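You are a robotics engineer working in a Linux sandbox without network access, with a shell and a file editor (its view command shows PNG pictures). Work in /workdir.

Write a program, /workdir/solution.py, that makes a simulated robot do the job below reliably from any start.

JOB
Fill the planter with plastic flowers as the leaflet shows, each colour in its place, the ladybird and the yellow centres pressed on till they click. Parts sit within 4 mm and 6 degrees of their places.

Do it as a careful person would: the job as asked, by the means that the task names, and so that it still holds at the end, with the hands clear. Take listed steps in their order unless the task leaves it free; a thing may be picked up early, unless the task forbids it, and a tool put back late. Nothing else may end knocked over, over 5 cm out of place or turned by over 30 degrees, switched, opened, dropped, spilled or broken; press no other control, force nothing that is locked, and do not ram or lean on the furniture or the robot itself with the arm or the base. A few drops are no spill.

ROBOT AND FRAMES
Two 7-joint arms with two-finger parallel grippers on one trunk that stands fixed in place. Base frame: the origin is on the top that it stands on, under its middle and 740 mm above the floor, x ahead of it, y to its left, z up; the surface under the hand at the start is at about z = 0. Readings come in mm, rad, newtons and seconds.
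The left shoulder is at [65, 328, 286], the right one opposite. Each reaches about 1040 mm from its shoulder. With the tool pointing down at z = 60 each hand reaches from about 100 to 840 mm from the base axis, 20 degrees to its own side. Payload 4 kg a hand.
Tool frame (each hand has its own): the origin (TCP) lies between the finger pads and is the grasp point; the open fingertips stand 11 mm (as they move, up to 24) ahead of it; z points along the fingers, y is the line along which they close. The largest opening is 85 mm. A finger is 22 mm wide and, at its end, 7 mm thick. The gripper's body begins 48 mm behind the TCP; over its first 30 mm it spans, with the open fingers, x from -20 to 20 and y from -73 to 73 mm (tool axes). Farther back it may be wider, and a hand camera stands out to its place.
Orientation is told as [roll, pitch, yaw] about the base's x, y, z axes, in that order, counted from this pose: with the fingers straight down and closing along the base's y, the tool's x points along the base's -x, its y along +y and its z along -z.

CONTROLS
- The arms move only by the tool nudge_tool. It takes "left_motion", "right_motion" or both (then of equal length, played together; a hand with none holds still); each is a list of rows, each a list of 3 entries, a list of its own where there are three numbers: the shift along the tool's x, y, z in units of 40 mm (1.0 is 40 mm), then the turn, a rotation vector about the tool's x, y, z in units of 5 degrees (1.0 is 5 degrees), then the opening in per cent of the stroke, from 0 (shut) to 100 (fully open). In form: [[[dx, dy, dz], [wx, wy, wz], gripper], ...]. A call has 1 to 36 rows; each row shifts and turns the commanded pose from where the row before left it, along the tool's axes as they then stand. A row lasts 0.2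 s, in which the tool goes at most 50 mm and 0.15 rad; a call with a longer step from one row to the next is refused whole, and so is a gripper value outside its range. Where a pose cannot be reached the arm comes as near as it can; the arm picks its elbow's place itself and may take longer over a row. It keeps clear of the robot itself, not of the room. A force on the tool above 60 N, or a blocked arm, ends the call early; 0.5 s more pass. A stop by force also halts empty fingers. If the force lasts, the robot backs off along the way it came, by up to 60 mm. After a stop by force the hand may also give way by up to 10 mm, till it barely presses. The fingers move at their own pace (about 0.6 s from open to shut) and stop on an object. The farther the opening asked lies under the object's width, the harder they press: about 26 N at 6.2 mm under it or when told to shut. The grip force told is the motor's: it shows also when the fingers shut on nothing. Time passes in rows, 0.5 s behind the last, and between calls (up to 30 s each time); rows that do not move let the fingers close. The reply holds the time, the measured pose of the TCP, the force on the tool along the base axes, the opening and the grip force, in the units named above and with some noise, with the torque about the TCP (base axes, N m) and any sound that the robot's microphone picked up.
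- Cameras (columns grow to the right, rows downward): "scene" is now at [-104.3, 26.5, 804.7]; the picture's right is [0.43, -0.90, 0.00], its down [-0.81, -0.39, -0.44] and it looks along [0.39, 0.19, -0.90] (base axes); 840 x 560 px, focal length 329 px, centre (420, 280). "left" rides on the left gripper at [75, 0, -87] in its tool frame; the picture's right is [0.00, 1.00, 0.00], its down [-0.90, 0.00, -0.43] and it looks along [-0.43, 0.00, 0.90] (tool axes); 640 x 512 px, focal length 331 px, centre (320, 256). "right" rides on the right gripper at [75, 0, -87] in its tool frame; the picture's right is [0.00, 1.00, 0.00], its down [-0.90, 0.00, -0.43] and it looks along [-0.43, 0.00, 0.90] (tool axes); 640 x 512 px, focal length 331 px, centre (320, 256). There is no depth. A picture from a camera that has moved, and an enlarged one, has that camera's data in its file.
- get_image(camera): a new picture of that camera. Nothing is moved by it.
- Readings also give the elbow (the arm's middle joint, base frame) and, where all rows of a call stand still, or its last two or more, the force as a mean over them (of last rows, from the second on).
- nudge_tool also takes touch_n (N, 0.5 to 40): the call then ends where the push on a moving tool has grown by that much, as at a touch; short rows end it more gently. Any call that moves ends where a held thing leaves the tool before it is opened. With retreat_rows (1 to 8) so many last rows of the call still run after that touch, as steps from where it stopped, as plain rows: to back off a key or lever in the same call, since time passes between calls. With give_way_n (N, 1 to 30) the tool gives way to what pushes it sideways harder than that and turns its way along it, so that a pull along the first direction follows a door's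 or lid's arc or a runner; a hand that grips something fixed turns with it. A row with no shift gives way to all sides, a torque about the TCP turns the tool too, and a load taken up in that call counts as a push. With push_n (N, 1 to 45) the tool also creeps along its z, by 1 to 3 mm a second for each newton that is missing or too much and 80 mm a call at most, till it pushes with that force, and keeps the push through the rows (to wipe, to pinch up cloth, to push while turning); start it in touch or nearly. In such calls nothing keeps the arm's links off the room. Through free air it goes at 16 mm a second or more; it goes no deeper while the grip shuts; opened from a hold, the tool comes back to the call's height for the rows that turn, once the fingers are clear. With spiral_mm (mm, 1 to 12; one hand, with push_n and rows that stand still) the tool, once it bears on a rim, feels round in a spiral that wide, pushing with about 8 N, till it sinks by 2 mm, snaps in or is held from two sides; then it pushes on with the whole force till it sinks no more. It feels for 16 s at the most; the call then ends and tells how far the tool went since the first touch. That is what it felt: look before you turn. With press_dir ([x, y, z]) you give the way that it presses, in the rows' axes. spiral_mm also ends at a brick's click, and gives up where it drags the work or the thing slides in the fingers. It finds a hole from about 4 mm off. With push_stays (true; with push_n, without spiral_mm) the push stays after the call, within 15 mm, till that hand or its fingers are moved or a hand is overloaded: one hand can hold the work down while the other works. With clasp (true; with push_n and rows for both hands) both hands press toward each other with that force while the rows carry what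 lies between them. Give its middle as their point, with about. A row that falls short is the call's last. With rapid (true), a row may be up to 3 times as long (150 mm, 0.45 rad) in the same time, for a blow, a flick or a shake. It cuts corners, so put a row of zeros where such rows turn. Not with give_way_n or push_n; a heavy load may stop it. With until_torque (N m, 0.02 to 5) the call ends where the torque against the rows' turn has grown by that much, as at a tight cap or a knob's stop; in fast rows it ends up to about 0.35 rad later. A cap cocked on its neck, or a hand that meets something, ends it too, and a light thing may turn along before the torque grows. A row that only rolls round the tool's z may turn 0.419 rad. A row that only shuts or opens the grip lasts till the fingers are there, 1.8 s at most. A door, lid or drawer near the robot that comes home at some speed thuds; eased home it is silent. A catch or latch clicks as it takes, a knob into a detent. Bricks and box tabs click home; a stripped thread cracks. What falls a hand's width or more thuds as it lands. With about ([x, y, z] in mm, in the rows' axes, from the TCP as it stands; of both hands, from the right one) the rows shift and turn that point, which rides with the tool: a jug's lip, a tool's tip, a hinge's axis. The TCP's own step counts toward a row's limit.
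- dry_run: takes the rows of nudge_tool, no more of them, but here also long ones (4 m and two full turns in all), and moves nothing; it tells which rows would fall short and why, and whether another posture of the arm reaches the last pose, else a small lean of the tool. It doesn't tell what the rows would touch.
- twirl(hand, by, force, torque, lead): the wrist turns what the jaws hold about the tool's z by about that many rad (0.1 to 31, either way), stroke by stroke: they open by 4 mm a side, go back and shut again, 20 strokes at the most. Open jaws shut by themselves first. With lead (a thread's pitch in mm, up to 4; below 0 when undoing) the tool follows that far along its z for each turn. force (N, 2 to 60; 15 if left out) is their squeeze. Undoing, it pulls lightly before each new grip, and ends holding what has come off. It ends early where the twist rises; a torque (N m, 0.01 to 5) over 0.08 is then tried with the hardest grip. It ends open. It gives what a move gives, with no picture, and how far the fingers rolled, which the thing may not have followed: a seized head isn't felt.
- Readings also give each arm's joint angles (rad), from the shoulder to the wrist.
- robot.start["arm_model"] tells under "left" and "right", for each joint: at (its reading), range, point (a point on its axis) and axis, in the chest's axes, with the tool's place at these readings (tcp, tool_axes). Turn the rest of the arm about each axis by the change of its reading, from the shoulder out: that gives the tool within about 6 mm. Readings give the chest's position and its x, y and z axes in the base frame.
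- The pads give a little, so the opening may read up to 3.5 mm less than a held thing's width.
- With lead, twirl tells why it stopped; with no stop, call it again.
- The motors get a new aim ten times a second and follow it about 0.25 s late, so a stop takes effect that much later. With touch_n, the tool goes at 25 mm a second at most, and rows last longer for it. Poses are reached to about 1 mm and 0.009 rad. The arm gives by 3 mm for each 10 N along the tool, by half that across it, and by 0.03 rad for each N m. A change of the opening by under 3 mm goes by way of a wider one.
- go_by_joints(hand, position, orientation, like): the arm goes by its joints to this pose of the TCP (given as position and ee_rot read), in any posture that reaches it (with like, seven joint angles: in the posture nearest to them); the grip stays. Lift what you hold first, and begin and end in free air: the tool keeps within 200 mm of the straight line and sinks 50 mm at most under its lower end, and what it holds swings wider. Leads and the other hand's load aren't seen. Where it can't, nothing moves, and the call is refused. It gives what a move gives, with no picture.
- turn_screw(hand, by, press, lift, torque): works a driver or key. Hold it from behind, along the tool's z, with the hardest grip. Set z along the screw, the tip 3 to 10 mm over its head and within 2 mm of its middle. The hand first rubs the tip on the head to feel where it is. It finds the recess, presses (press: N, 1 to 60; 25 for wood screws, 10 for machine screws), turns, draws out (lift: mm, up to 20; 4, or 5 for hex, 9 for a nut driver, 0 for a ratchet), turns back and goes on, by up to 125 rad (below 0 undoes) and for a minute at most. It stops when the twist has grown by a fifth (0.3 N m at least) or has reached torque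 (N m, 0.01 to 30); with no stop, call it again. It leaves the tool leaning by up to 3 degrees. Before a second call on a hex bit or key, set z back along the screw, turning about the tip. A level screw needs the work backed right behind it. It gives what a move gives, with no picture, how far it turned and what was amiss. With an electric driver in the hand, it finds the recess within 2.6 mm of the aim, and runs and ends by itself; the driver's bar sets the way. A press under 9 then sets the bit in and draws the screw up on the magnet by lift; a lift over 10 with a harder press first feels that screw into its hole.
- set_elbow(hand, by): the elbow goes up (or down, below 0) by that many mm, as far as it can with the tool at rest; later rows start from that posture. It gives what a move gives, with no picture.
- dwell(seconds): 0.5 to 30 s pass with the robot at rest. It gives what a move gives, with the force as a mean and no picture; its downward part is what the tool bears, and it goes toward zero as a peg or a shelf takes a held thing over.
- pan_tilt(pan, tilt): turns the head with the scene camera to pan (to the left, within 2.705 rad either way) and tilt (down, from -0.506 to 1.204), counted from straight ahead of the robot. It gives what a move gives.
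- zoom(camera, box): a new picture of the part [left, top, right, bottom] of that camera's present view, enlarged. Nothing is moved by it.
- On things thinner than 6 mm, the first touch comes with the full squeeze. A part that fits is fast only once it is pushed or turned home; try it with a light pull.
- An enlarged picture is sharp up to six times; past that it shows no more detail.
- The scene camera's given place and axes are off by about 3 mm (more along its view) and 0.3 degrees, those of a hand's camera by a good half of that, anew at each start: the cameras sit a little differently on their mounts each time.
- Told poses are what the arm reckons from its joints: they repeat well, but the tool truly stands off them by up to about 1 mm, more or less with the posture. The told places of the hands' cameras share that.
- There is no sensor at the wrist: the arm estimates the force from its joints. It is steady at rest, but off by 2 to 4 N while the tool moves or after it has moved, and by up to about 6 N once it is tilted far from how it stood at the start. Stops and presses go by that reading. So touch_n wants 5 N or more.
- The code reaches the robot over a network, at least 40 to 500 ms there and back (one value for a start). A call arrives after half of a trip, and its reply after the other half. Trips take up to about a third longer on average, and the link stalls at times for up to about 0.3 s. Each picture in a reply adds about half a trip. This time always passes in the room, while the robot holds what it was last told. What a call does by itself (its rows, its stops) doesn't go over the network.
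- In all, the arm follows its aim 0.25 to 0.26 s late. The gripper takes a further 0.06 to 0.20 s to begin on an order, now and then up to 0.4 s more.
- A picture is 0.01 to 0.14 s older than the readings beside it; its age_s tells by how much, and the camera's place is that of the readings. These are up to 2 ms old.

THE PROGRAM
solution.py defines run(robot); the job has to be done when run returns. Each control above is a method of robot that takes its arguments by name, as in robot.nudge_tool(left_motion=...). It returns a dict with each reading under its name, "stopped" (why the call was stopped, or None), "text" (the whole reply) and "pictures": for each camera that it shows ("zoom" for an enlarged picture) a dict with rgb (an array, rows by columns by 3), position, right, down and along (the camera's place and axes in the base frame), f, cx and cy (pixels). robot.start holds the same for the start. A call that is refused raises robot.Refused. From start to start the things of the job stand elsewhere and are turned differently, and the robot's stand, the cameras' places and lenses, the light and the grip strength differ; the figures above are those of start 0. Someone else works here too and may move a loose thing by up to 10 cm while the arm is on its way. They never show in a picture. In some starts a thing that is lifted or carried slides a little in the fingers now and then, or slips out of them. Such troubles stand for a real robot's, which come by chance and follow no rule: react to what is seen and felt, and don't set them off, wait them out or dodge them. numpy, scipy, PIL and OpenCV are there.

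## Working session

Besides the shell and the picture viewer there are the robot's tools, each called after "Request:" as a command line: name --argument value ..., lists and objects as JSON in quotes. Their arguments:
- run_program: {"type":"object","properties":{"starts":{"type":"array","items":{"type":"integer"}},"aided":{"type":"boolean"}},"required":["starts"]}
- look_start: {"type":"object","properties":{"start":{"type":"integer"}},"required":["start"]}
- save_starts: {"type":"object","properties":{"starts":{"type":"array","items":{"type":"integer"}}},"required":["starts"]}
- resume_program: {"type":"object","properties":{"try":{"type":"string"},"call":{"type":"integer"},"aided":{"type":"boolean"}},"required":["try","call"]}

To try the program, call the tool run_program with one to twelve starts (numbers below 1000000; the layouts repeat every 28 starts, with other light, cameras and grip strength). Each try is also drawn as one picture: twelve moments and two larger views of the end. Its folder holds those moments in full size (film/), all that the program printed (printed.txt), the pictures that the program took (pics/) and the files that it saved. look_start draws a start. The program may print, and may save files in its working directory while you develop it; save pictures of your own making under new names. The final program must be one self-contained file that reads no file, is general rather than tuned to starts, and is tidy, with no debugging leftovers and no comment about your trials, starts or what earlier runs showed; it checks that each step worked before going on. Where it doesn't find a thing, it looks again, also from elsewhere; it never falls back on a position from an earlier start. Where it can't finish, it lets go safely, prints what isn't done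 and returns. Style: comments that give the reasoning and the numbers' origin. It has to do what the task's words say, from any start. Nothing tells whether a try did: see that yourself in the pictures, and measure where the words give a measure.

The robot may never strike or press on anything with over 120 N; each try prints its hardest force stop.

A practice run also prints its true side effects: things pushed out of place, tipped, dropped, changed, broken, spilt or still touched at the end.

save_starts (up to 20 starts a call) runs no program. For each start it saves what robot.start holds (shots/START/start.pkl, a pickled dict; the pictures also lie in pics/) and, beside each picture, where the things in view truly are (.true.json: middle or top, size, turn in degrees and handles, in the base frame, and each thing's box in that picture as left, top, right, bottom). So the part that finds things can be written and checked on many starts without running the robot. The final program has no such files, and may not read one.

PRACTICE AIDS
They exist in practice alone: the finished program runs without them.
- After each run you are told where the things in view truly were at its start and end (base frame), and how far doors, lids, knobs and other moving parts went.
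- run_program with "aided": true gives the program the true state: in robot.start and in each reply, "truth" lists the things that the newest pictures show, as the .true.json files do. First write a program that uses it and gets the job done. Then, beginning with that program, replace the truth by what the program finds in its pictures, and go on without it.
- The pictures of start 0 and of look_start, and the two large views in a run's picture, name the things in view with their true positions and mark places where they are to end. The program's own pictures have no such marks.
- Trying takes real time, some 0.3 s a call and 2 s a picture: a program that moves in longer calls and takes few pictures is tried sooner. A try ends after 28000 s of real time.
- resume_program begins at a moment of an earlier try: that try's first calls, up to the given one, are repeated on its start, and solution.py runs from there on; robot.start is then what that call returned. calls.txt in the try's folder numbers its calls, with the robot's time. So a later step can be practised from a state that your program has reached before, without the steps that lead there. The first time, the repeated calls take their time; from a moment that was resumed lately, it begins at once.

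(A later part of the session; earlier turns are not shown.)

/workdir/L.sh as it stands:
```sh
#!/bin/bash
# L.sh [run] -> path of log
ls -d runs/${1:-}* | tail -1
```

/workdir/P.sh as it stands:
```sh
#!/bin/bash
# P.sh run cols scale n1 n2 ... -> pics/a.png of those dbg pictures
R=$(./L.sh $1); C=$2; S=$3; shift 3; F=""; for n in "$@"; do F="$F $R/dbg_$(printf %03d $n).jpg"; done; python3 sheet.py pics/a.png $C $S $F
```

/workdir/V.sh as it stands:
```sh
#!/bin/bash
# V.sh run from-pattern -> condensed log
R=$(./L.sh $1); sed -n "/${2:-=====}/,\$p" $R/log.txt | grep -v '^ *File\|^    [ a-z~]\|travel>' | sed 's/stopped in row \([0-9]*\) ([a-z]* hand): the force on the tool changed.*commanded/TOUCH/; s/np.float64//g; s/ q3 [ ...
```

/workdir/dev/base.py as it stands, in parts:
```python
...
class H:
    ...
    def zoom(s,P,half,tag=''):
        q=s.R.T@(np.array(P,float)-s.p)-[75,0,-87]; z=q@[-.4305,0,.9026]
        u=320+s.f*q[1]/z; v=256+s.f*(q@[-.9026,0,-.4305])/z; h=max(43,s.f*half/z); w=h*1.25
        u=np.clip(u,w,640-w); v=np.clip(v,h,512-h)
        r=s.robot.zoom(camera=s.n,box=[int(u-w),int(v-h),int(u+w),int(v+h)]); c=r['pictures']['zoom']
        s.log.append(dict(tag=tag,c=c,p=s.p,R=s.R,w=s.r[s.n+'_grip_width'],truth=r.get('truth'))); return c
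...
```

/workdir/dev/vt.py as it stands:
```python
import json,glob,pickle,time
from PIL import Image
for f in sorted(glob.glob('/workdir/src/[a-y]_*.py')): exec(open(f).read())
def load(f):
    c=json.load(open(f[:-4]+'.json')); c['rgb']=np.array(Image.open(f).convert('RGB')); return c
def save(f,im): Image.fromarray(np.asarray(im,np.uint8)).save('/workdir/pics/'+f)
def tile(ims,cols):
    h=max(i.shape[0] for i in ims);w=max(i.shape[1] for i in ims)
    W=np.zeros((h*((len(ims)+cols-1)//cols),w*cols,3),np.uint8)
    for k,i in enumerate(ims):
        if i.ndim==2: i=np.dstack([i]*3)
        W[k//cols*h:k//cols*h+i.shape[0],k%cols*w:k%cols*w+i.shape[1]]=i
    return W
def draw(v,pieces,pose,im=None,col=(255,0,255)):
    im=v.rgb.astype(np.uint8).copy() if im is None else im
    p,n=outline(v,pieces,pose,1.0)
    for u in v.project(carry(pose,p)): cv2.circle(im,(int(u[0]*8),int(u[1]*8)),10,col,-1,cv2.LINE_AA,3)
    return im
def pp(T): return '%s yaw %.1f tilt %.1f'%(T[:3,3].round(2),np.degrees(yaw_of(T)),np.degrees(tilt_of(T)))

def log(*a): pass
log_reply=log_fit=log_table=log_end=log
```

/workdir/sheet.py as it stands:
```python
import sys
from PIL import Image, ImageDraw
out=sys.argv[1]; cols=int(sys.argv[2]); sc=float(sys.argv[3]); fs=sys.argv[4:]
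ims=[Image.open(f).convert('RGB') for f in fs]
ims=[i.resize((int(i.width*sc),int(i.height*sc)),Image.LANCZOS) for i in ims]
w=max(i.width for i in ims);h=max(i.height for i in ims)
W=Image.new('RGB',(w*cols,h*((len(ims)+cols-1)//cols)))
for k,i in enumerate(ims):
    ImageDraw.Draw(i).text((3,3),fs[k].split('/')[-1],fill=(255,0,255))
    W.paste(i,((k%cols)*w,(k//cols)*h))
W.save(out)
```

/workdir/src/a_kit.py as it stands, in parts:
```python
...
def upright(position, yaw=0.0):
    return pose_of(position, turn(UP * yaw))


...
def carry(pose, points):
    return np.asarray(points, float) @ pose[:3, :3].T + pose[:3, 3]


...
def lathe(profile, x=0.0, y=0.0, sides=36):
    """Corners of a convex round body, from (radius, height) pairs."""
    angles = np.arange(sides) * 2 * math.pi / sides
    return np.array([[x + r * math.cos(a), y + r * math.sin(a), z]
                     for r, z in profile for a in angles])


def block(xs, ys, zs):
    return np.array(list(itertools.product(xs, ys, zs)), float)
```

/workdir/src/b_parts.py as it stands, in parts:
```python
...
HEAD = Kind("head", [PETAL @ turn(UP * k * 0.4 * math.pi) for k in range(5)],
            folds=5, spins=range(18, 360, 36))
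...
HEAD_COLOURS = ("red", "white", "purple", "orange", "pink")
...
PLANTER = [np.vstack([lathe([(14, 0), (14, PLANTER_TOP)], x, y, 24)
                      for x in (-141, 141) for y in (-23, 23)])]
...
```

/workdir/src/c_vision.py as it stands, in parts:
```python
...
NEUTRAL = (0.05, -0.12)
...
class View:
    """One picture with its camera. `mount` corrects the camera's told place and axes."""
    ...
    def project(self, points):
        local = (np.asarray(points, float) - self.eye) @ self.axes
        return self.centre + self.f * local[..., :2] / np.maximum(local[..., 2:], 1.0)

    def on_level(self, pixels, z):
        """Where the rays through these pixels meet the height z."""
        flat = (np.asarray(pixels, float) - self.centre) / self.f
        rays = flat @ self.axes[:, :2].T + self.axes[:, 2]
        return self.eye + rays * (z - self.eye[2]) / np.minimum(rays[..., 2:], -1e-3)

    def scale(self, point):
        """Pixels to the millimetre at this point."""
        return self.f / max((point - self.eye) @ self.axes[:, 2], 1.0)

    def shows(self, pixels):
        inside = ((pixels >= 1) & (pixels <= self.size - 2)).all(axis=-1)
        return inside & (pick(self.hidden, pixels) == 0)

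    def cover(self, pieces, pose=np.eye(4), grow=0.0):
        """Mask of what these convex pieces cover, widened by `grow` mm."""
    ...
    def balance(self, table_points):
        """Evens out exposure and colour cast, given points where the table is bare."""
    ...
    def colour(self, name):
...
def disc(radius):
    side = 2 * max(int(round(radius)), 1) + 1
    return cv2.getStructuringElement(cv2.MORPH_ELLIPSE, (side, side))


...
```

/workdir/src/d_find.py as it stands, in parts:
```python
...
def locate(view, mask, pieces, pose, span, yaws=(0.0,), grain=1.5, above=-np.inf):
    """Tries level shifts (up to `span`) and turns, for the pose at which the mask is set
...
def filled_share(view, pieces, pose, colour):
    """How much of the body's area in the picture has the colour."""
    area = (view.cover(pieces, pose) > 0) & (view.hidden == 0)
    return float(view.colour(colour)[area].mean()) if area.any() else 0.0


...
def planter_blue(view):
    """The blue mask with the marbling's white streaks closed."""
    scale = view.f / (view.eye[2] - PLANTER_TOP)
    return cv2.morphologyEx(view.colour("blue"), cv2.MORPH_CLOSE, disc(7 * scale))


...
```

```bash
cd /workdir && grep '^#.* planter ' runs/016_start0/log.txt | awk '{print}' | sed -n '14,60p'; ./V.sh 016_start0 'orange head of flower 4' | grep '^#' | head -14; grep 'orange head' runs/016_start0/log.txt | head -5
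```

```text
#72 planter  [241.11  93.63   0.  ] yaw -23.7 tilt 0.0 share 1.00
#84 planter  [211.25 105.43   0.  ] yaw -23.6 tilt 0.0 share 0.94
#86 planter  [198.94 110.74   0.  ] yaw -23.6 tilt 0.0 share 0.95
#91 planter  [234.24  83.79   0.  ] yaw -29.9 tilt 0.0 share 0.30
#96 planter  [236.51  88.37   0.  ] yaw -26.2 tilt 0.0 share 0.55
#98 planter  [239.84  91.95   0.  ] yaw -23.6 tilt 0.0 share 1.00
#106 planter  [239.87  92.04   0.  ] yaw -23.8 tilt 0.0 share 1.00
#114 planter  [239.27  93.4    0.  ] yaw -23.9 tilt 0.0 share 1.00
#122 planter  [237.54  90.01   0.  ] yaw -23.9 tilt 0.0 share 1.00
#130 planter  [226.27  67.63   0.  ] yaw -24.4 tilt 0.0 share 0.22
#135 planter  [226.16  67.39   0.  ] yaw -24.1 tilt 0.0 share 0.24
#140 planter  [226.2   67.47   0.  ] yaw -24.2 tilt 0.0 share 0.22
#145 planter  [226.11  67.27   0.  ] yaw -24.2 tilt 0.0 share 0.17
#150 planter  [226.22  67.49   0.  ] yaw -24.5 tilt 0.0 share 0.19
#155 planter  [226.09  67.23   0.  ] yaw -24.2 tilt 0.0 share 0.21
#160 planter  [226.22  67.51   0.  ] yaw -24.2 tilt 0.0 share 0.23
#165 planter  [237.21  90.55   0.  ] yaw -24.1 tilt 0.0 share 0.99
#225 planter  [242.31  88.51   0.  ] yaw -24.0 tilt 0.0 share 1.00
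#234 planter  [218.31  70.73   0.  ] yaw -23.7 tilt 0.0 share 0.17
#239 planter  [221.11  68.62   0.  ] yaw -24.0 tilt 0.0 share 0.13
#244 planter  [218.7   70.69   0.  ] yaw -23.8 tilt 0.0 share 0.16
#249 planter  [221.54  69.72   0.  ] yaw -23.7 tilt 0.0 share 0.19
#254 planter  [225.19  67.96   0.  ] yaw -24.1 tilt 0.0 share 0.16
#259 planter  [217.37  70.64   0.  ] yaw -23.9 tilt 0.0 share 0.17
#264 planter  [225.04  66.19   0.  ] yaw -24.4 tilt 0.0 share 0.11
#269 planter  [237.34  91.03   0.  ] yaw -24.1 tilt 0.0 share 0.99
#277 planter  [237.73  90.49   0.  ] yaw -23.9 tilt 0.0 share 0.95
#282 planter  [237.63  90.3    0.  ] yaw -24.1 tilt 0.0 share 0.98
#169 sight head [234.05 318.21  -0.08] yaw 19.8 tilt 0.0 share 0.00
#170 scan lost head [233.78 317.4   -0.01] yaw 19.5 tilt 0.0 share 0.00
#171 scan lost head [224.35 322.54  24.26] yaw -154.2 tilt 90.0 share 0.00
#172 scan lost head [241.79 323.85  24.25] yaw 143.9 tilt 90.0 share 0.00
#173 scan orange head [234.01 318.21  -0.04] yaw 19.6 tilt 0.0 share 0.00
#174 scan lost head [231.94 322.81  -0.  ] yaw 20.1 tilt 0.0 share 0.89
#175 examine head [234.33 317.74   0.07] yaw 19.8 tilt 1.5 share 0.87
#176 examine head [234.33 317.74   0.07] yaw 19.8 tilt 1.5 share 0.87
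#177 sight head [234.   317.95   0.11] yaw 20.0 tilt 1.5 share 0.00
#178 scan lost head [236.91 341.52  24.26] yaw 22.5 tilt 90.0 share 0.00
#179 scan orange head [233.85 327.87   0.  ] yaw -15.0 tilt 0.0 share 0.00
#180 scan lost head [ 482.74 -292.17   24.26] yaw 144.7 tilt 90.0 share 0.00
#181 scan lost head [483.32 -88.06   1.69] yaw 39.7 tilt 5.4 share 0.00
#182 scan lost head [ 489.02 -135.56   24.26] yaw -16.4 tilt 90.0 share 0.00
#21 scan orange head [231.94 322.55  -0.09] yaw 20.1 tilt 0.0 share 0.87
   orange head [231.94 322.55  -0.09] yaw 20.1 tilt 0.0
===== orange head of flower 4 cpu 93 real 729
#173 scan orange head [234.01 318.21  -0.04] yaw 19.6 tilt 0.0 share 0.00
#179 scan orange head [233.85 327.87   0.  ] yaw -15.0 tilt 0.0 share 0.00
```

```bash
cd /workdir && ./P.sh 016_start0 3 0.7 84 91 130 234 169 175; ls runs/016_start0/pics | wc -l; ls runs/016_start0/pics | sed -n 1,8p; du -sh runs; df -h /workdir | tail -1
```

```text
830
000_left.json
000_left.png
000_right.json
000_right.png
000_scene.json
000_scene.png
008_scene.json
008_scene.png
837M	runs
/dev/vda        252G  2.4G   79G   3% /
```

View /workdir/pics/a.png

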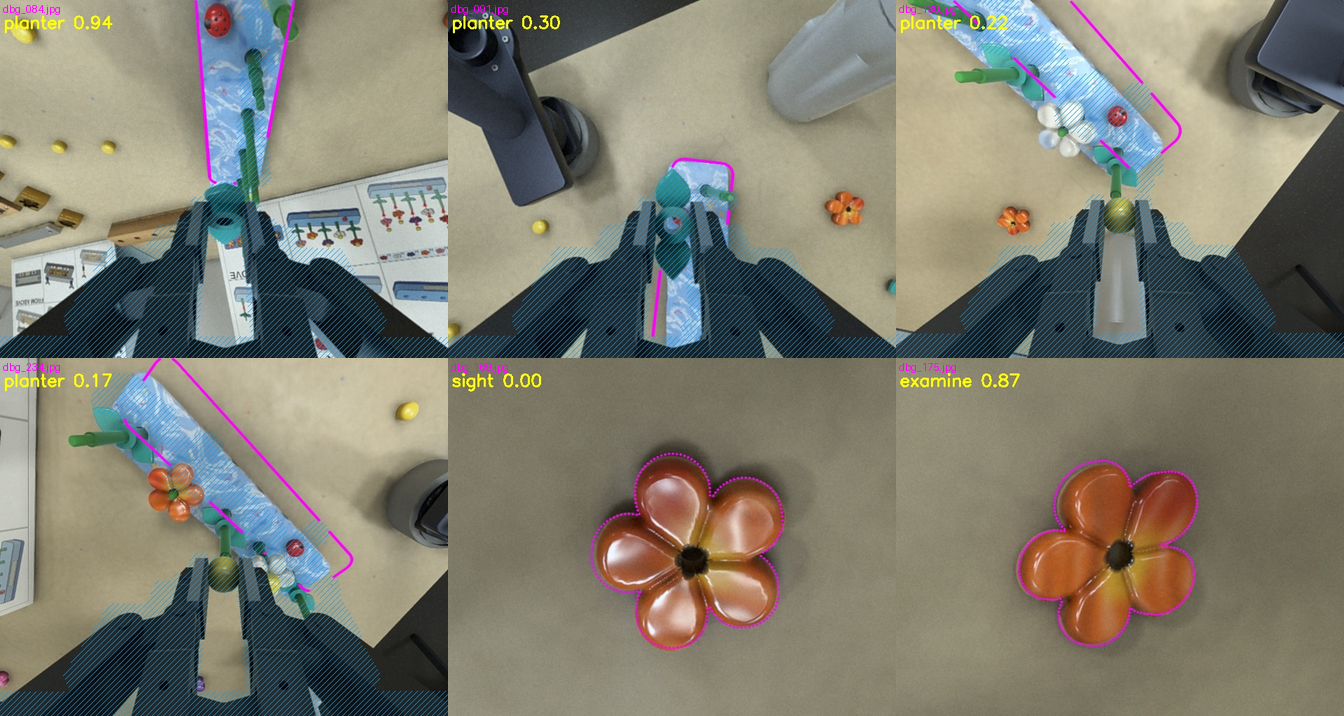

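```bash
cd /workdir && ls shots/3 shots/3/pics; python3 - <<'EOF'
import json
t=json.load(open('/workdir/shots/3/pics/000_scene.true.json'))
print(type(t)); 
for x in (t if isinstance(t,list) else t.get('things',t))[:6]: print(x)
EOF
ls runs/016_start0/pics | grep -c true; ls runs/016_start0/pics | tail -4; ls dev
```

```text
shots/3:
pics
start.pkl

shots/3/pics:
000_left.json
000_left.png
000_left.true.json
000_right.json
000_right.png
000_right.true.json
000_scene.json
000_scene.png
000_scene.true.json
<class 'dict'>
{'name': 'marbled planter', 'centre': [162.0, 118.0, 24.0], 'size': [310.0, 74.0, 47.0], 'yaw': -97.0, 'tilt': 0, 'foot_top_z': [0.0, 47.0], 'box': [304, 314, 452, 378]}
{'name': 'tall stem', 'centre': [500.0, -209.0, 78.0], 'size': [12.0, 12.0, 144.0], 'yaw': -90.0, 'tilt': 0, 'foot_top_z': [6.0, 151.0], 'box': [524, 195, 540, 228]}
{'name': 'flower head', 'centre': [356.0, 323.0, 6.0], 'size': [49.0, 48.0, 12.0], 'yaw': -115.0, 'tilt': 0, 'foot_top_z': [0.0, 12.0], 'box': [297, 255, 317, 274]}
{'name': 'leaf collar', 'centre': [261.0, 445.0, 7.0], 'size': [62.0, 20.0, 14.0], 'yaw': 162.0, 'tilt': 0, 'foot_top_z': [0.0, 14.0], 'box': [238, 283, 256, 305]}
{'name': 'short stem', 'centre': [500.0, -301.0, 58.0], 'size': [12.0, 12.0, 104.0], 'yaw': -90.0, 'tilt': 0, 'foot_top_z': [6.0, 111.0], 'box': [561, 209, 575, 230]}
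{'name': 'flower head', 'centre': [610.0, 315.0, 6.0], 'size': [49.0, 48.0, 12.0], 'yaw': 26.0, 'tilt': 0, 'foot_top_z': [0.0, 12.0], 'box': [323, 179, 340, 195]}
0
997_zoom.json
997_zoom.png
998_left.json
998_left.png
base.py
src_v1
sub.py
t1.py
t2.py
t3.py
tools.py
vt.py
```

```bash
cd /workdir && cat > dev/t4.py <<'EOF'
exec(open('/workdir/dev/vt.py').read())
bare=block(np.arange(70,430,8),np.arange(-230,230,8),[0])
rows=[];ims=[]
def feat(v,pose):
    m=v.cover(HEAD.pieces,pose); m=cv2.erode(m,disc(max(1,2*v.scale(pose[:3,3]))))>0
    px=(v.rgb[m]+4)*v.gain/np.exp([NEUTRAL[0],0,NEUTRAL[1]])
    z=(px@np.exp(2j*np.pi*np.arange(3)/3))/px.max(axis=1)
    zz=np.median(z.real)+1j*np.median(z.imag)
    return np.degrees(np.angle(zz)),abs(zz)
for s in range(28):
    for cam in ('scene','left','right'):
        f=f'/workdir/shots/{s}/pics/000_{cam}.png'; v=View(load(f))
        v.balance(bare if cam=='scene' else v.on_level(block(range(0,640,10),range(0,260,10),[0])[:,:2],0))
        t=json.load(open(f[:-4]+'.true.json'))
        for x in t.get('things',t):
            if x['name']=='flower head':
                pose=upright([*x['centre'][:2],0],np.radians(x['yaw']))
                if not v.shows(v.project(carry(pose,HEAD.corners))).all(): continue
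                sh=[locate(v,v.colour(c),HEAD.pieces,pose,9) for c in HEAD_COLOURS]
                k=int(np.argmax([a[1] for a in sh]))
                if sh[k][1]<0.35: continue
                pose=sh[k][0]
                rows.append((HEAD_COLOURS[k],*feat(v,pose),filled_share(v,HEAD.pieces,pose,HEAD_COLOURS[k]),s,cam))
for c in HEAD_COLOURS:
    r=np.array([x[1:4] for x in rows if x[0]==c]); print(c,len(r),'hue',np.percentile(r[:,0],[0,5,50,95,100]).round(),'sat',np.percentile(r[:,1],[0,5,50,95,100]).round(2),'fill',np.percentile(r[:,2],[0,5,50]).round(2))
# close-ups
import re
R='/workdir/runs/016_start0/'
P={'orange':(234,318,20),'purple':(535,583,-75),'a':(627,429,-151),'b':(529,434,-12)}
for f in sorted(glob.glob(R+'pics/*zoom.png')):
    c=json.load(open(f[:-4]+'.json'))
    if c['position'][2]>600: continue
    v=View(load(f))
    for n,(x,y,a) in P.items():
        pose=upright([x,y,0],np.radians(a))
        if v.shows(v.project(carry(pose,HEAD.corners))).all():
            v.balance(lathe([(r,0) for r in (35,38,41,44)],x,y)); print(f[-13:],n,np.round(feat(v,pose),2),[round(filled_share(v,HEAD.pieces,pose,c),2) for c in HEAD_COLOURS],v.gain)
EOF
python3 dev/t4.py
```

```text
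red 32 hue [-3. -3. -1.  1.  2.] sat [0.39 0.49 0.63 0.67 0.68] fill [0.4  0.57 0.76]
white 38 hue [-164. -161. -137.  -84.  176.] sat [0.   0.01 0.02 0.04 0.09] fill [0.65 0.68 0.84]
purple 38 hue [-104. -104. -101.  -99.  -99.] sat [0.26 0.34 0.39 0.45 0.46] fill [0.63 0.66 0.79]
orange 16 hue [18. 19. 21. 22. 23.] sat [0.49 0.52 0.6  0.63 0.64] fill [0.37 0.46 0.66]
pink 45 hue [-43. -36. -31. -28. -26.] sat [0.29 0.3  0.37 0.4  0.41] fill [0.69 0.72 0.78]
1140_zoom.png a [-1.87  0.59] [0.85, 0.0, 0.0, 0.0, 0.0] [1.4912281 1.4502369 1.3953488]
1145_zoom.png a [-2.65  0.54] [0.85, 0.01, 0.0, 0.0, 0.01] [1.6037736 1.5612245 1.5189873]
1149_zoom.png a [-2.82  0.51] [0.83, 0.0, 0.0, 0.0, 0.0] [1.3765182 1.3304348 1.2903225]
1185_zoom.png orange [-2.64  0.63] [0.77, 0.01, 0.0, 0.0, 0.01] [1. 1. 1.]
1191_zoom.png orange [38.8   0.15] [0.38, 0.0, 0.0, 0.0, 0.0] [1.1805556 1.141791  1.1214954]
/496_zoom.png b [-1.366e+02  5.000e-02] [0.0, 0.81, 0.0, 0.0, 0.0] [1.2781955 1.224     1.1881188]
/500_zoom.png b [-1.3985e+02  4.0000e-02] [0.0, 0.8, 0.0, 0.0, 0.0] [1.4655173 1.4036697 1.3636364]
/504_zoom.png b [-1.4461e+02  4.0000e-02] [0.0, 0.66, 0.0, 0.0, 0.0] [1.5178572 1.4571428 1.4117647]
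/729_zoom.png orange [16.27  0.44] [0.03, 0.02, 0.0, 0.36, 0.0] [1.240876  1.150376  1.0714285]
/731_zoom.png orange [16.68  0.45] [0.03, 0.02, 0.0, 0.37, 0.0] [1.29771   1.2       1.1059908]
/732_zoom.png orange [16.5   0.44] [0.03, 0.02, 0.0, 0.36, 0.0] [1.2454213 1.154717  1.0714285]
/733_zoom.png orange [16.58  0.44] [0.03, 0.02, 0.0, 0.36, 0.0] [1.3385826 1.2439024 1.1538461]
/734_zoom.png orange [17.03  0.45] [0.03, 0.02, 0.0, 0.37, 0.0] [1.302682  1.2047244 1.1009175]
/750_zoom.png orange [20.53  0.63] [0.03, 0.0, 0.0, 0.74, 0.0] [1.302682  1.224     1.1538461]
/754_zoom.png orange [19.55  0.61] [0.01, 0.0, 0.0, 0.75, 0.0] [1.1184211 1.0337838 0.96     ]
/758_zoom.png orange [15.99  0.45] [0.04, 0.03, 0.0, 0.38, 0.0] [1.2592592 1.1590909 1.081081 ]
/760_zoom.png orange [17.04  0.44] [0.03, 0.03, 0.0, 0.37, 0.0] [1.2878788 1.2047244 1.1111112]
/761_zoom.png orange [16.57  0.44] [0.04, 0.03, 0.0, 0.37, 0.0] [1.3385826 1.2439024 1.1538461]
/790_zoom.png orange [19.12  0.54] [0.03, 0.0, 0.0, 0.54, 0.0] [1.0429448 0.9935065 0.9448819]
/791_zoom.png orange [19.    0.54] [0.03, 0.0, 0.0, 0.54, 0.0] [0.99415207 0.9444444  0.90225565]
/799_zoom.png orange [16.43  0.45] [0.04, 0.03, 0.0, 0.37, 0.0] [1.328125  1.224     1.1320754]
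/801_zoom.png orange [16.29  0.44] [0.04, 0.03, 0.0, 0.37, 0.0] [1.2230216 1.1333333 1.0526316]
/802_zoom.png orange [16.17  0.44] [0.04, 0.03, 0.0, 0.36, 0.0] [1.1971831 1.1086956 1.0344827]
/803_zoom.png orange [16.39  0.43] [0.04, 0.03, 0.0, 0.36, 0.0] [1.25      1.167939  1.0909091]
/833_zoom.png orange [18.99  0.54] [0.03, 0.0, 0.0, 0.54, 0.0] [1.0089021  0.95625    0.90909094]
/897_zoom.png orange [20.51  0.61] [0.04, 0.0, 0.0, 0.7, 0.0] [1.3492063 1.2644628 1.2      ]
/902_zoom.png orange [20.27  0.62] [0.01, 0.0, 0.0, 0.78, 0.0] [1.1409396 1.0551724 0.9756098]
/906_zoom.png orange [20.41  0.64] [0.02, 0.0, 0.0, 0.76, 0.0] [1.4285715 1.3421053 1.2765957]
/917_zoom.png orange [17.12  0.5 ] [0.03, 0.08, 0.0, 0.48, 0.0] [1.5044248 1.3972603 1.2972972]
/921_zoom.png orange [16.73  0.55] [0.07, 0.02, 0.0, 0.53, 0.0] [2.0858896 1.9615384 1.875    ]
```

```bash
cd /workdir && cat > dev/t5.py <<'EOF'
exec(open('/workdir/dev/vt.py').read())
bare=block(np.arange(70,630,8),np.arange(-430,630,8),[0])
R='/workdir/runs/016_start0/'
P=upright([237.5,90.5,0],np.radians(-24))
ims=[]
fs=sorted(glob.glob(R+'pics/*_left.png')+glob.glob(R+'pics/*_right.png'),key=lambda f:int(f.split('/')[-1].split('_')[0]))
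print([f.split('/')[-1][:-4] for f in fs])
for f in fs:
    if f.split('/')[-1].split('_')[0] in sys.argv[1:]:
        v=View(load(f)); v.balance(bare)
        im=v.rgb.copy(); ims.append(im.astype(np.uint8)); 
        m=np.dstack([v.colour('orange'),v.colour('blue'),planter_blue(v)])*255; ims.append(draw(v,PLANTER,P,m.astype(np.uint8)))
if ims: save('a.png',cv2.resize(tile(ims,4),None,fx=.6,fy=.6,interpolation=cv2.INTER_AREA))
EOF
sed -i 's/^import json,glob,pickle,time/import json,glob,pickle,time,sys/' dev/vt.py; python3 dev/t5.py; grep -B1 -A3 '^#130 \|^#234 \|^#91 \|^#84 ' runs/016_start0/log.txt | cut -c1-100
```

```text
['000_left', '000_right', '042_left', '045_left', '051_left', '055_left', '070_right', '073_right', '078_right', '082_right', '088_right', '104_right', '123_right', '138_right', '155_right', '170_right', '186_right', '200_right', '222_right', '235_right', '253_right', '268_right', '288_right', '306_right', '324_right', '328_right', '342_right', '360_right', '374_right', '392_right', '396_right', '414_right', '432_right', '453_left', '472_left', '497_left', '512_left', '528_left', '543_left', '553_left', '566_left', '575_left', '589_left', '598_left', '611_left', '621_left', '634_left', '643_left', '657_left', '666_left', '679_left', '688_left', '705_left', '730_right', '759_right', '789_left', '800_right', '832_left', '837_left', '840_left', '845_left', '851_right', '862_left', '865_left', '870_left', '873_left', '877_left', '883_right', '890_right', '907_right', '929_right', '951_left', '966_left', '975_left', '988_left', '998_left', '1011_left', '1020_left', '1033_left', '1042_left', '1056_left', '1065_left', '1078_left', '1087_left', '1100_left', '1110_left', '1124_left', '1141_left', '1158_left', '1172_left', '1186_left', '1200_left', '1218_left',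 '1234_left', '1251_left', '1267_left', '1284_left', '1300_left', '1316_left', '1333_left', '1349_left', '1365_left', '1382_left', '1398_left', '1415_left']
   in hand [-0.02 -0.03 -0.02] yaw 0.1 tilt 0.0 slid 0.1 share 1.00 20.0
#84 planter  [211.25 105.43   0.  ] yaw -23.6 tilt 0.0 share 0.94
  . r 434.8 attempt>put>travel>swing [159.5, 113.3, 210.0] [-0.002, -0.454, -0.408] F [2.2, 1.6, -1.
  . r 435.6 put>travel>move [158.3, 110.6, 210.3] [0.0, -0.452, -0.408] F [3.8, 0.7, -1.5] w 20.0 25
#85 hold leaf collar [163.82 107.85 182.08] yaw 156.2 tilt 0.3 share 1.00
--
   in hand [-0.23 -0.02 -0.23] yaw -0.0 tilt 0.0 slid 0.7 share 0.97 20.0
#91 planter  [234.24  83.79   0.  ] yaw -29.9 tilt 0.0 share 0.30
SETBACK the planter is not where it was
SET DOWN [147.98   3.97   0.05] yaw -29.9 tilt 0.0 [98. 25.]
  . r 496.8 attempt>unload>travel>swing [133.7, 105.2, 210.4] [0.002, 0.004, -0.1] F [1.7, -0.3, 1.0
--
   in hand [-0.1   0.06 -0.22] yaw -0.0 tilt 0.0 slid 0.3 share 0.95 17.8
#130 planter  [226.27  67.63   0.  ] yaw -24.4 tilt 0.0 share 0.22
SETBACK the planter is not where it was
SET DOWN [164. -12.   0.] yaw -14.9 tilt 0.0 [13. -0.]
  . l 777.4 attempt>unload>travel>swing [164.5, -12.7, 208.9] [0.0, 0.002, 2.094] F [-1.2, 0.8, 0.0]
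--
   in hand [ 0.09  0.07 -0.24] yaw -0.0 tilt 0.0 slid 0.3 share 0.97 18.1
#234 planter  [218.31  70.73   0.  ] yaw -23.7 tilt 0.0 share 0.17
SETBACK the planter is not where it was
SET DOWN [212.01 -27.99   0.02] yaw 90.1 tilt 0.0 [ 7. -0.]
  . l 1412.7 attempt>unload>travel>swing [212.2, -27.9, 208.2] [0.003, -0.002, 2.092] F [-1.4, 0.9, 
```

```bash
cd /workdir && python3 dev/t5.py 543 966 414 392 789 851
```

```text
['000_left', '000_right', '042_left', '045_left', '051_left', '055_left', '070_right', '073_right', '078_right', '082_right', '088_right', '104_right', '123_right', '138_right', '155_right', '170_right', '186_right', '200_right', '222_right', '235_right', '253_right', '268_right', '288_right', '306_right', '324_right', '328_right', '342_right', '360_right', '374_right', '392_right', '396_right', '414_right', '432_right', '453_left', '472_left', '497_left', '512_left', '528_left', '543_left', '553_left', '566_left', '575_left', '589_left', '598_left', '611_left', '621_left', '634_left', '643_left', '657_left', '666_left', '679_left', '688_left', '705_left', '730_right', '759_right', '789_left', '800_right', '832_left', '837_left', '840_left', '845_left', '851_right', '862_left', '865_left', '870_left', '873_left', '877_left', '883_right', '890_right', '907_right', '929_right', '951_left', '966_left', '975_left', '988_left', '998_left', '1011_left', '1020_left', '1033_left', '1042_left', '1056_left', '1065_left', '1078_left', '1087_left', '1100_left', '1110_left', '1124_left', '1141_left', '1158_left', '1172_left', '1186_left', '1200_left', '1218_left', '1234_left', '1251_left', '1267_left', '1284_left', '1300_left', '1316_left', '1333_left', '1349_left', '1365_left', '1382_left', '1398_left', '1415_left']
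```

View /workdir/pics/a.png

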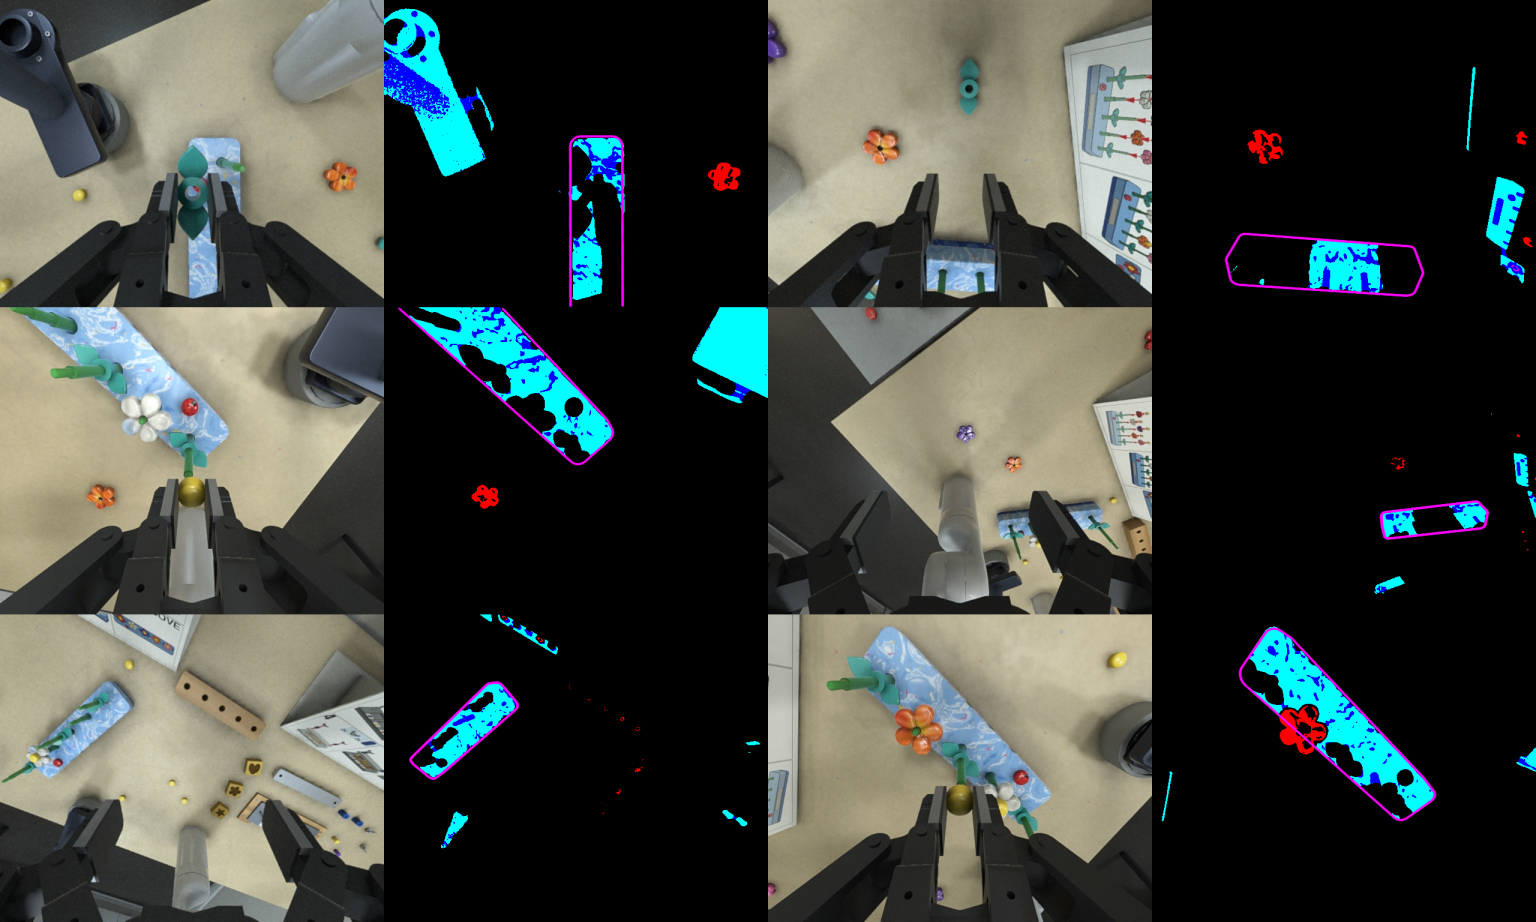

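```bash
cd /workdir && grep '^#.* tip ' runs/016_start0/log.txt; ./P.sh 016_start0 3 0.7 99 115 116 226 227 166;  ./V.sh 016_start0 '^#114' | head -24
```

```text
#99 tip tall stem [134.23 149.71  12.  ] yaw 0.0 tilt 0.0 share 1.00
#107 tip tall stem [244.34 101.76  12.  ] yaw 0.0 tilt 0.0 share 1.00
#115 tip tall stem [353.01  52.97  12.  ] yaw 0.0 tilt 0.0 share 1.00
#123 tip short stem [187.14 123.79  12.  ] yaw 0.0 tilt 0.0 share 1.00
#166 tip short stem [186.9  124.07  12.  ] yaw 0.0 tilt 0.0 share 1.00
#226 tip short stem [296.78  74.99  12.  ] yaw 0.0 tilt 0.0 share 1.00
#270 tip short stem [296.57  75.03  12.  ] yaw 0.0 tilt 0.0 share 1.00
#283 tip tall stem [131.41 149.06  12.  ] yaw 0.0 tilt 0.0 share 1.00
#114 planter  [239.27  93.4    0.  ] yaw -23.9 tilt 0.0 share 1.00
  . l 667.9 attempt>put>move [312.5, 117.5, 209.8] [0.004, 0.463, 2.719] F [-0.6, 1.0, 0.0] w 20.0 26.2  
#115 tip tall stem [353.01  52.97  12.  ] yaw 0.0 tilt 0.0 share 1.00
  . l 669.4 attempt>put>move [347.4, 56.2, 209.1] [0.002, 0.461, 2.717] F [-0.9, 0.3, 0.3] w 20.0 25.2  
  . l 670.5 put>settle>move [346.8, 55.7, 189.3] [0.002, 0.462, 2.718] F [-0.4, 0.5, 0.7] w 20.0 25.8  
  . l 671.3 attempt>put>settle [347.0, 55.7, 195.0] [0.003, 0.462, 2.718] F [-1.4, 0.6, 0.7] w 20.0 26.3  
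  . l 672.3 attempt>put>settle [348.1, 56.0, 189.8] [0.002, 0.462, 2.718] F [-1.4, 0.6, 0.6] w 20.0 25.4  
  . l 673.1 attempt>put>settle [346.7, 55.9, 195.3] [0.004, 0.463, 2.719] F [0.1, 0.2, -0.1] w 20.0 25.7  
  . l 674.1 attempt>put>settle [346.8, 56.1, 190.3] [0.002, 0.463, 2.719] F [-0.5, -0.1, 0.1] w 20.0 26.1  
#116 hold leaf collar [352.21  52.62 161.5 ] yaw 155.7 tilt 0.2 share 1.00
   in hand [-0.16 -0.    0.45] yaw 0.0 tilt 0.1 slid 0.2 share 1.00 20.0
  . l 677.5 attempt>put>push_home [346.8, 56.6, 165.5] [0.002, 0.463, 2.719] F [-1.3, 0.3, 1.8] w 20.0 25.8 TOUCH pose now l 
lowered: short 67.3  touch [-0.4 -0.4 -0.2] [-0.4  0.3 -2.2]
  . l 678.8 attempt>put>push_home [347.7, 55.8, 165.4] [-0.002, 0.463, 2.717] F [-2.4, 0.2, 1.3] w 20.0 25.5 TOUCH pose now li 
lowered: short 67.2  touch [ 0.6 -0.1  0.3] [-1.4  0.8 -2.2]
  . l 680.2 attempt>put>push_home [347.1, 56.3, 164.4] [0.0, 0.469, 2.717] F [-0.9, 0.1, -0.7] w 20.0 26.0 TOUCH pose now li 
lowered: short 66.2  touch [-0.1 -0.3 -0. ] [-1.1  0.3  0.2]
  . l 701.4 put>push_home>press>rest [346.8, 56.3, 97.1] [0.007, 0.462, 2.712] F [-3.1, -1.7, 8.6] w 20.0 25.7  
pressed 8 {'spiral_mm': 4} short -1.1 
  . l 702.2 attempt>put>push_home [346.6, 56.3, 97.1] [0.002, 0.468, 2.714] F [-2.9, -1.0, 9.8] w 20.0 25.7  
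  . l 704.1 push_home>release>set_opening>rest [346.4, 56.2, 97.4] [0.002, 0.468, 2.714] F [-0.5, 0.6, 0.7] w 28.9 0.0  
  . l 705.1 put>push_home>move [347.6, 58.3, 114.2] [-0.005, 0.464, 2.712] F [-1.3, 0.0, 0.0] w 28.9 0.0  
  . l 705.9 put>push_home>move [346.6, 55.9, 116.9] [-0.007, 0.464, 2.712] F [-1.3, -0.4, 0.2] w 28.9 0.0  
#117 placed leaf collar [351.61  51.    70.08] yaw -23.9 tilt 0.0 share 0.95
```

View /workdir/pics/a.png

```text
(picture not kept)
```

```bash
cd /workdir && git status 2>/dev/null | head -3; grep -n "def viewpoint" -A45 src/j_job.py; grep -n "def track_planter" -A20 src/h_scout.py; grep -n "filled_share" src/*.py
```

```text
174:    def viewpoint(self, arm, seat, yaw):
175-        """The tool's pose from which the camera sees the seat's entry past the held part."""
176-        tool = self.seated_tool(arm, seat, yaw)
177-        if seat.kind not in ON_STEMS:
178-            return shifted(tool, UP * seat.depth - 45 * tool[:3, 2])
179-        # Rays that slope by less than 0.3 to the fingers pass any part. The best one crosses
180-        # the row a little off the vertical: no green lies behind the tip, and an error in
181-        # height hardly shows as a shift.
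182-        planter = self.table.planter
183-        tool = shifted(tool, UP * (OVER_FLOWERS - seat.place[2, 3]))
184-        rays = block([-0.26, -0.08, 0.1], [-0.25, 0, 0.25], [1]) @ tool[:3, :3].T
185-        rays /= -rays[:, 2:]
186-        along, across, _ = np.abs(rays @ planter[:3, :3]).T
187-        to_tip = carry(planter @ seat.place, UP * seat.depth) - (tool @ CAMERA_ON_TOOL)[:3, 3]
188-        ground = self.table.heights(margins=[12])[12]
189-        for ray in rays[np.argsort(np.hypot(along, across - 0.3))]:
190-            there = shifted(tool, to_tip + ray * to_tip[2])
191-            hand = carry(there, hand_points(round(arm.width)))
192-            if arm.reaches(there) and intrusion(ground, hand) < -12:
193-                return there
194-        raise Setback("there is nowhere to look at its seat from")
195-
196-    def put(self, arm, seat, yaw):
197-        """Carries the part to its seat, aims it by sight and pushes it home."""
198-        for _ in range(3):
199-            planter, tool = self.table.planter, self.viewpoint(arm, seat, yaw)
200-            lift = max(OVER_FLOWERS - seat.kind.bottom(tool @ arm.grip), 0)
201-            self.pilot.travel(arm, shifted(tool, UP * lift))
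202-            self.check_hold(arm)
203-            self.scout.track_planter(arm)
204-            if norm(carry(planter, HOLES) - carry(self.table.planter, HOLES)) < 20:
205-                break
206-            cost, yaw = self.planner(seat, arm.part).at_seat(arm, arm.grip, arm.width)
207-            if cost == np.inf:
208-                raise Setback("the planter has been moved")
209-        arm.move(self.viewpoint(arm, seat, yaw))
210-        offset = self.sight_seat(arm, seat) - (self.table.planter @ seat.place)[:3, 3]
211-        for _ in range(3):
212-            home = shifted(self.seated_tool(arm, seat, yaw), offset)
213-            if apart(home, arm.pose) > 10:  # across first, then down between the flowers
214-                arm.move(shifted(home, UP * (arm.aim[2, 3] - home[2, 3])))
215-            arm.settle(shifted(home, UP * (seat.depth + 6)), arm.grip[:3, 3])
216-            if self.check_hold(arm) < 1.0:
217-                break
218-        self.push_home(arm, seat, home[2, 3])
219-
207:    def track_planter(self, arm):
208-        """Follows the planter by its top edges: it is light, and someone may have moved it."""
209-        table = self.table
210-        view = self.look(arm)
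211-        if arm.part:
212-            view.hide(arm.part.kind.pieces, view.tool @ arm.grip)
213-        top = PLANTER_TOP - 1
214-        pose, _ = locate(view, planter_blue(view), PLANTER, table.planter, 115,
215-                         np.arange(-12, 13) * 0.05, grain=6.0, above=top)
216-        for seat in table.seats:
217-            if seat.filled:
218-                view.hidden |= view.cover(seat.kind.pieces, pose @ seat.place, 4)
219-        pose, share = fit([view], PLANTER, pose, [5, 5, 0, 0, 0, 0.05], reach=9.0, above=top,
220-                          spacing=3.0)
221-        log_fit('planter', view, PLANTER, pose, share)  #DBG
222-        if share < 0.5:
223-            raise Setback("the planter is not where it was")
224-        table.planter = pose
225-
226-    def calibrate(self, arm):
227-        """Finds how the hand camera sits on its mount. The planter's holes are viewed from
src/d_find.py:27:def filled_share(view, pieces, pose, colour):
src/d_find.py:53:    if filled_share(view, kind.pieces, pose, colour) < 0.4:
```

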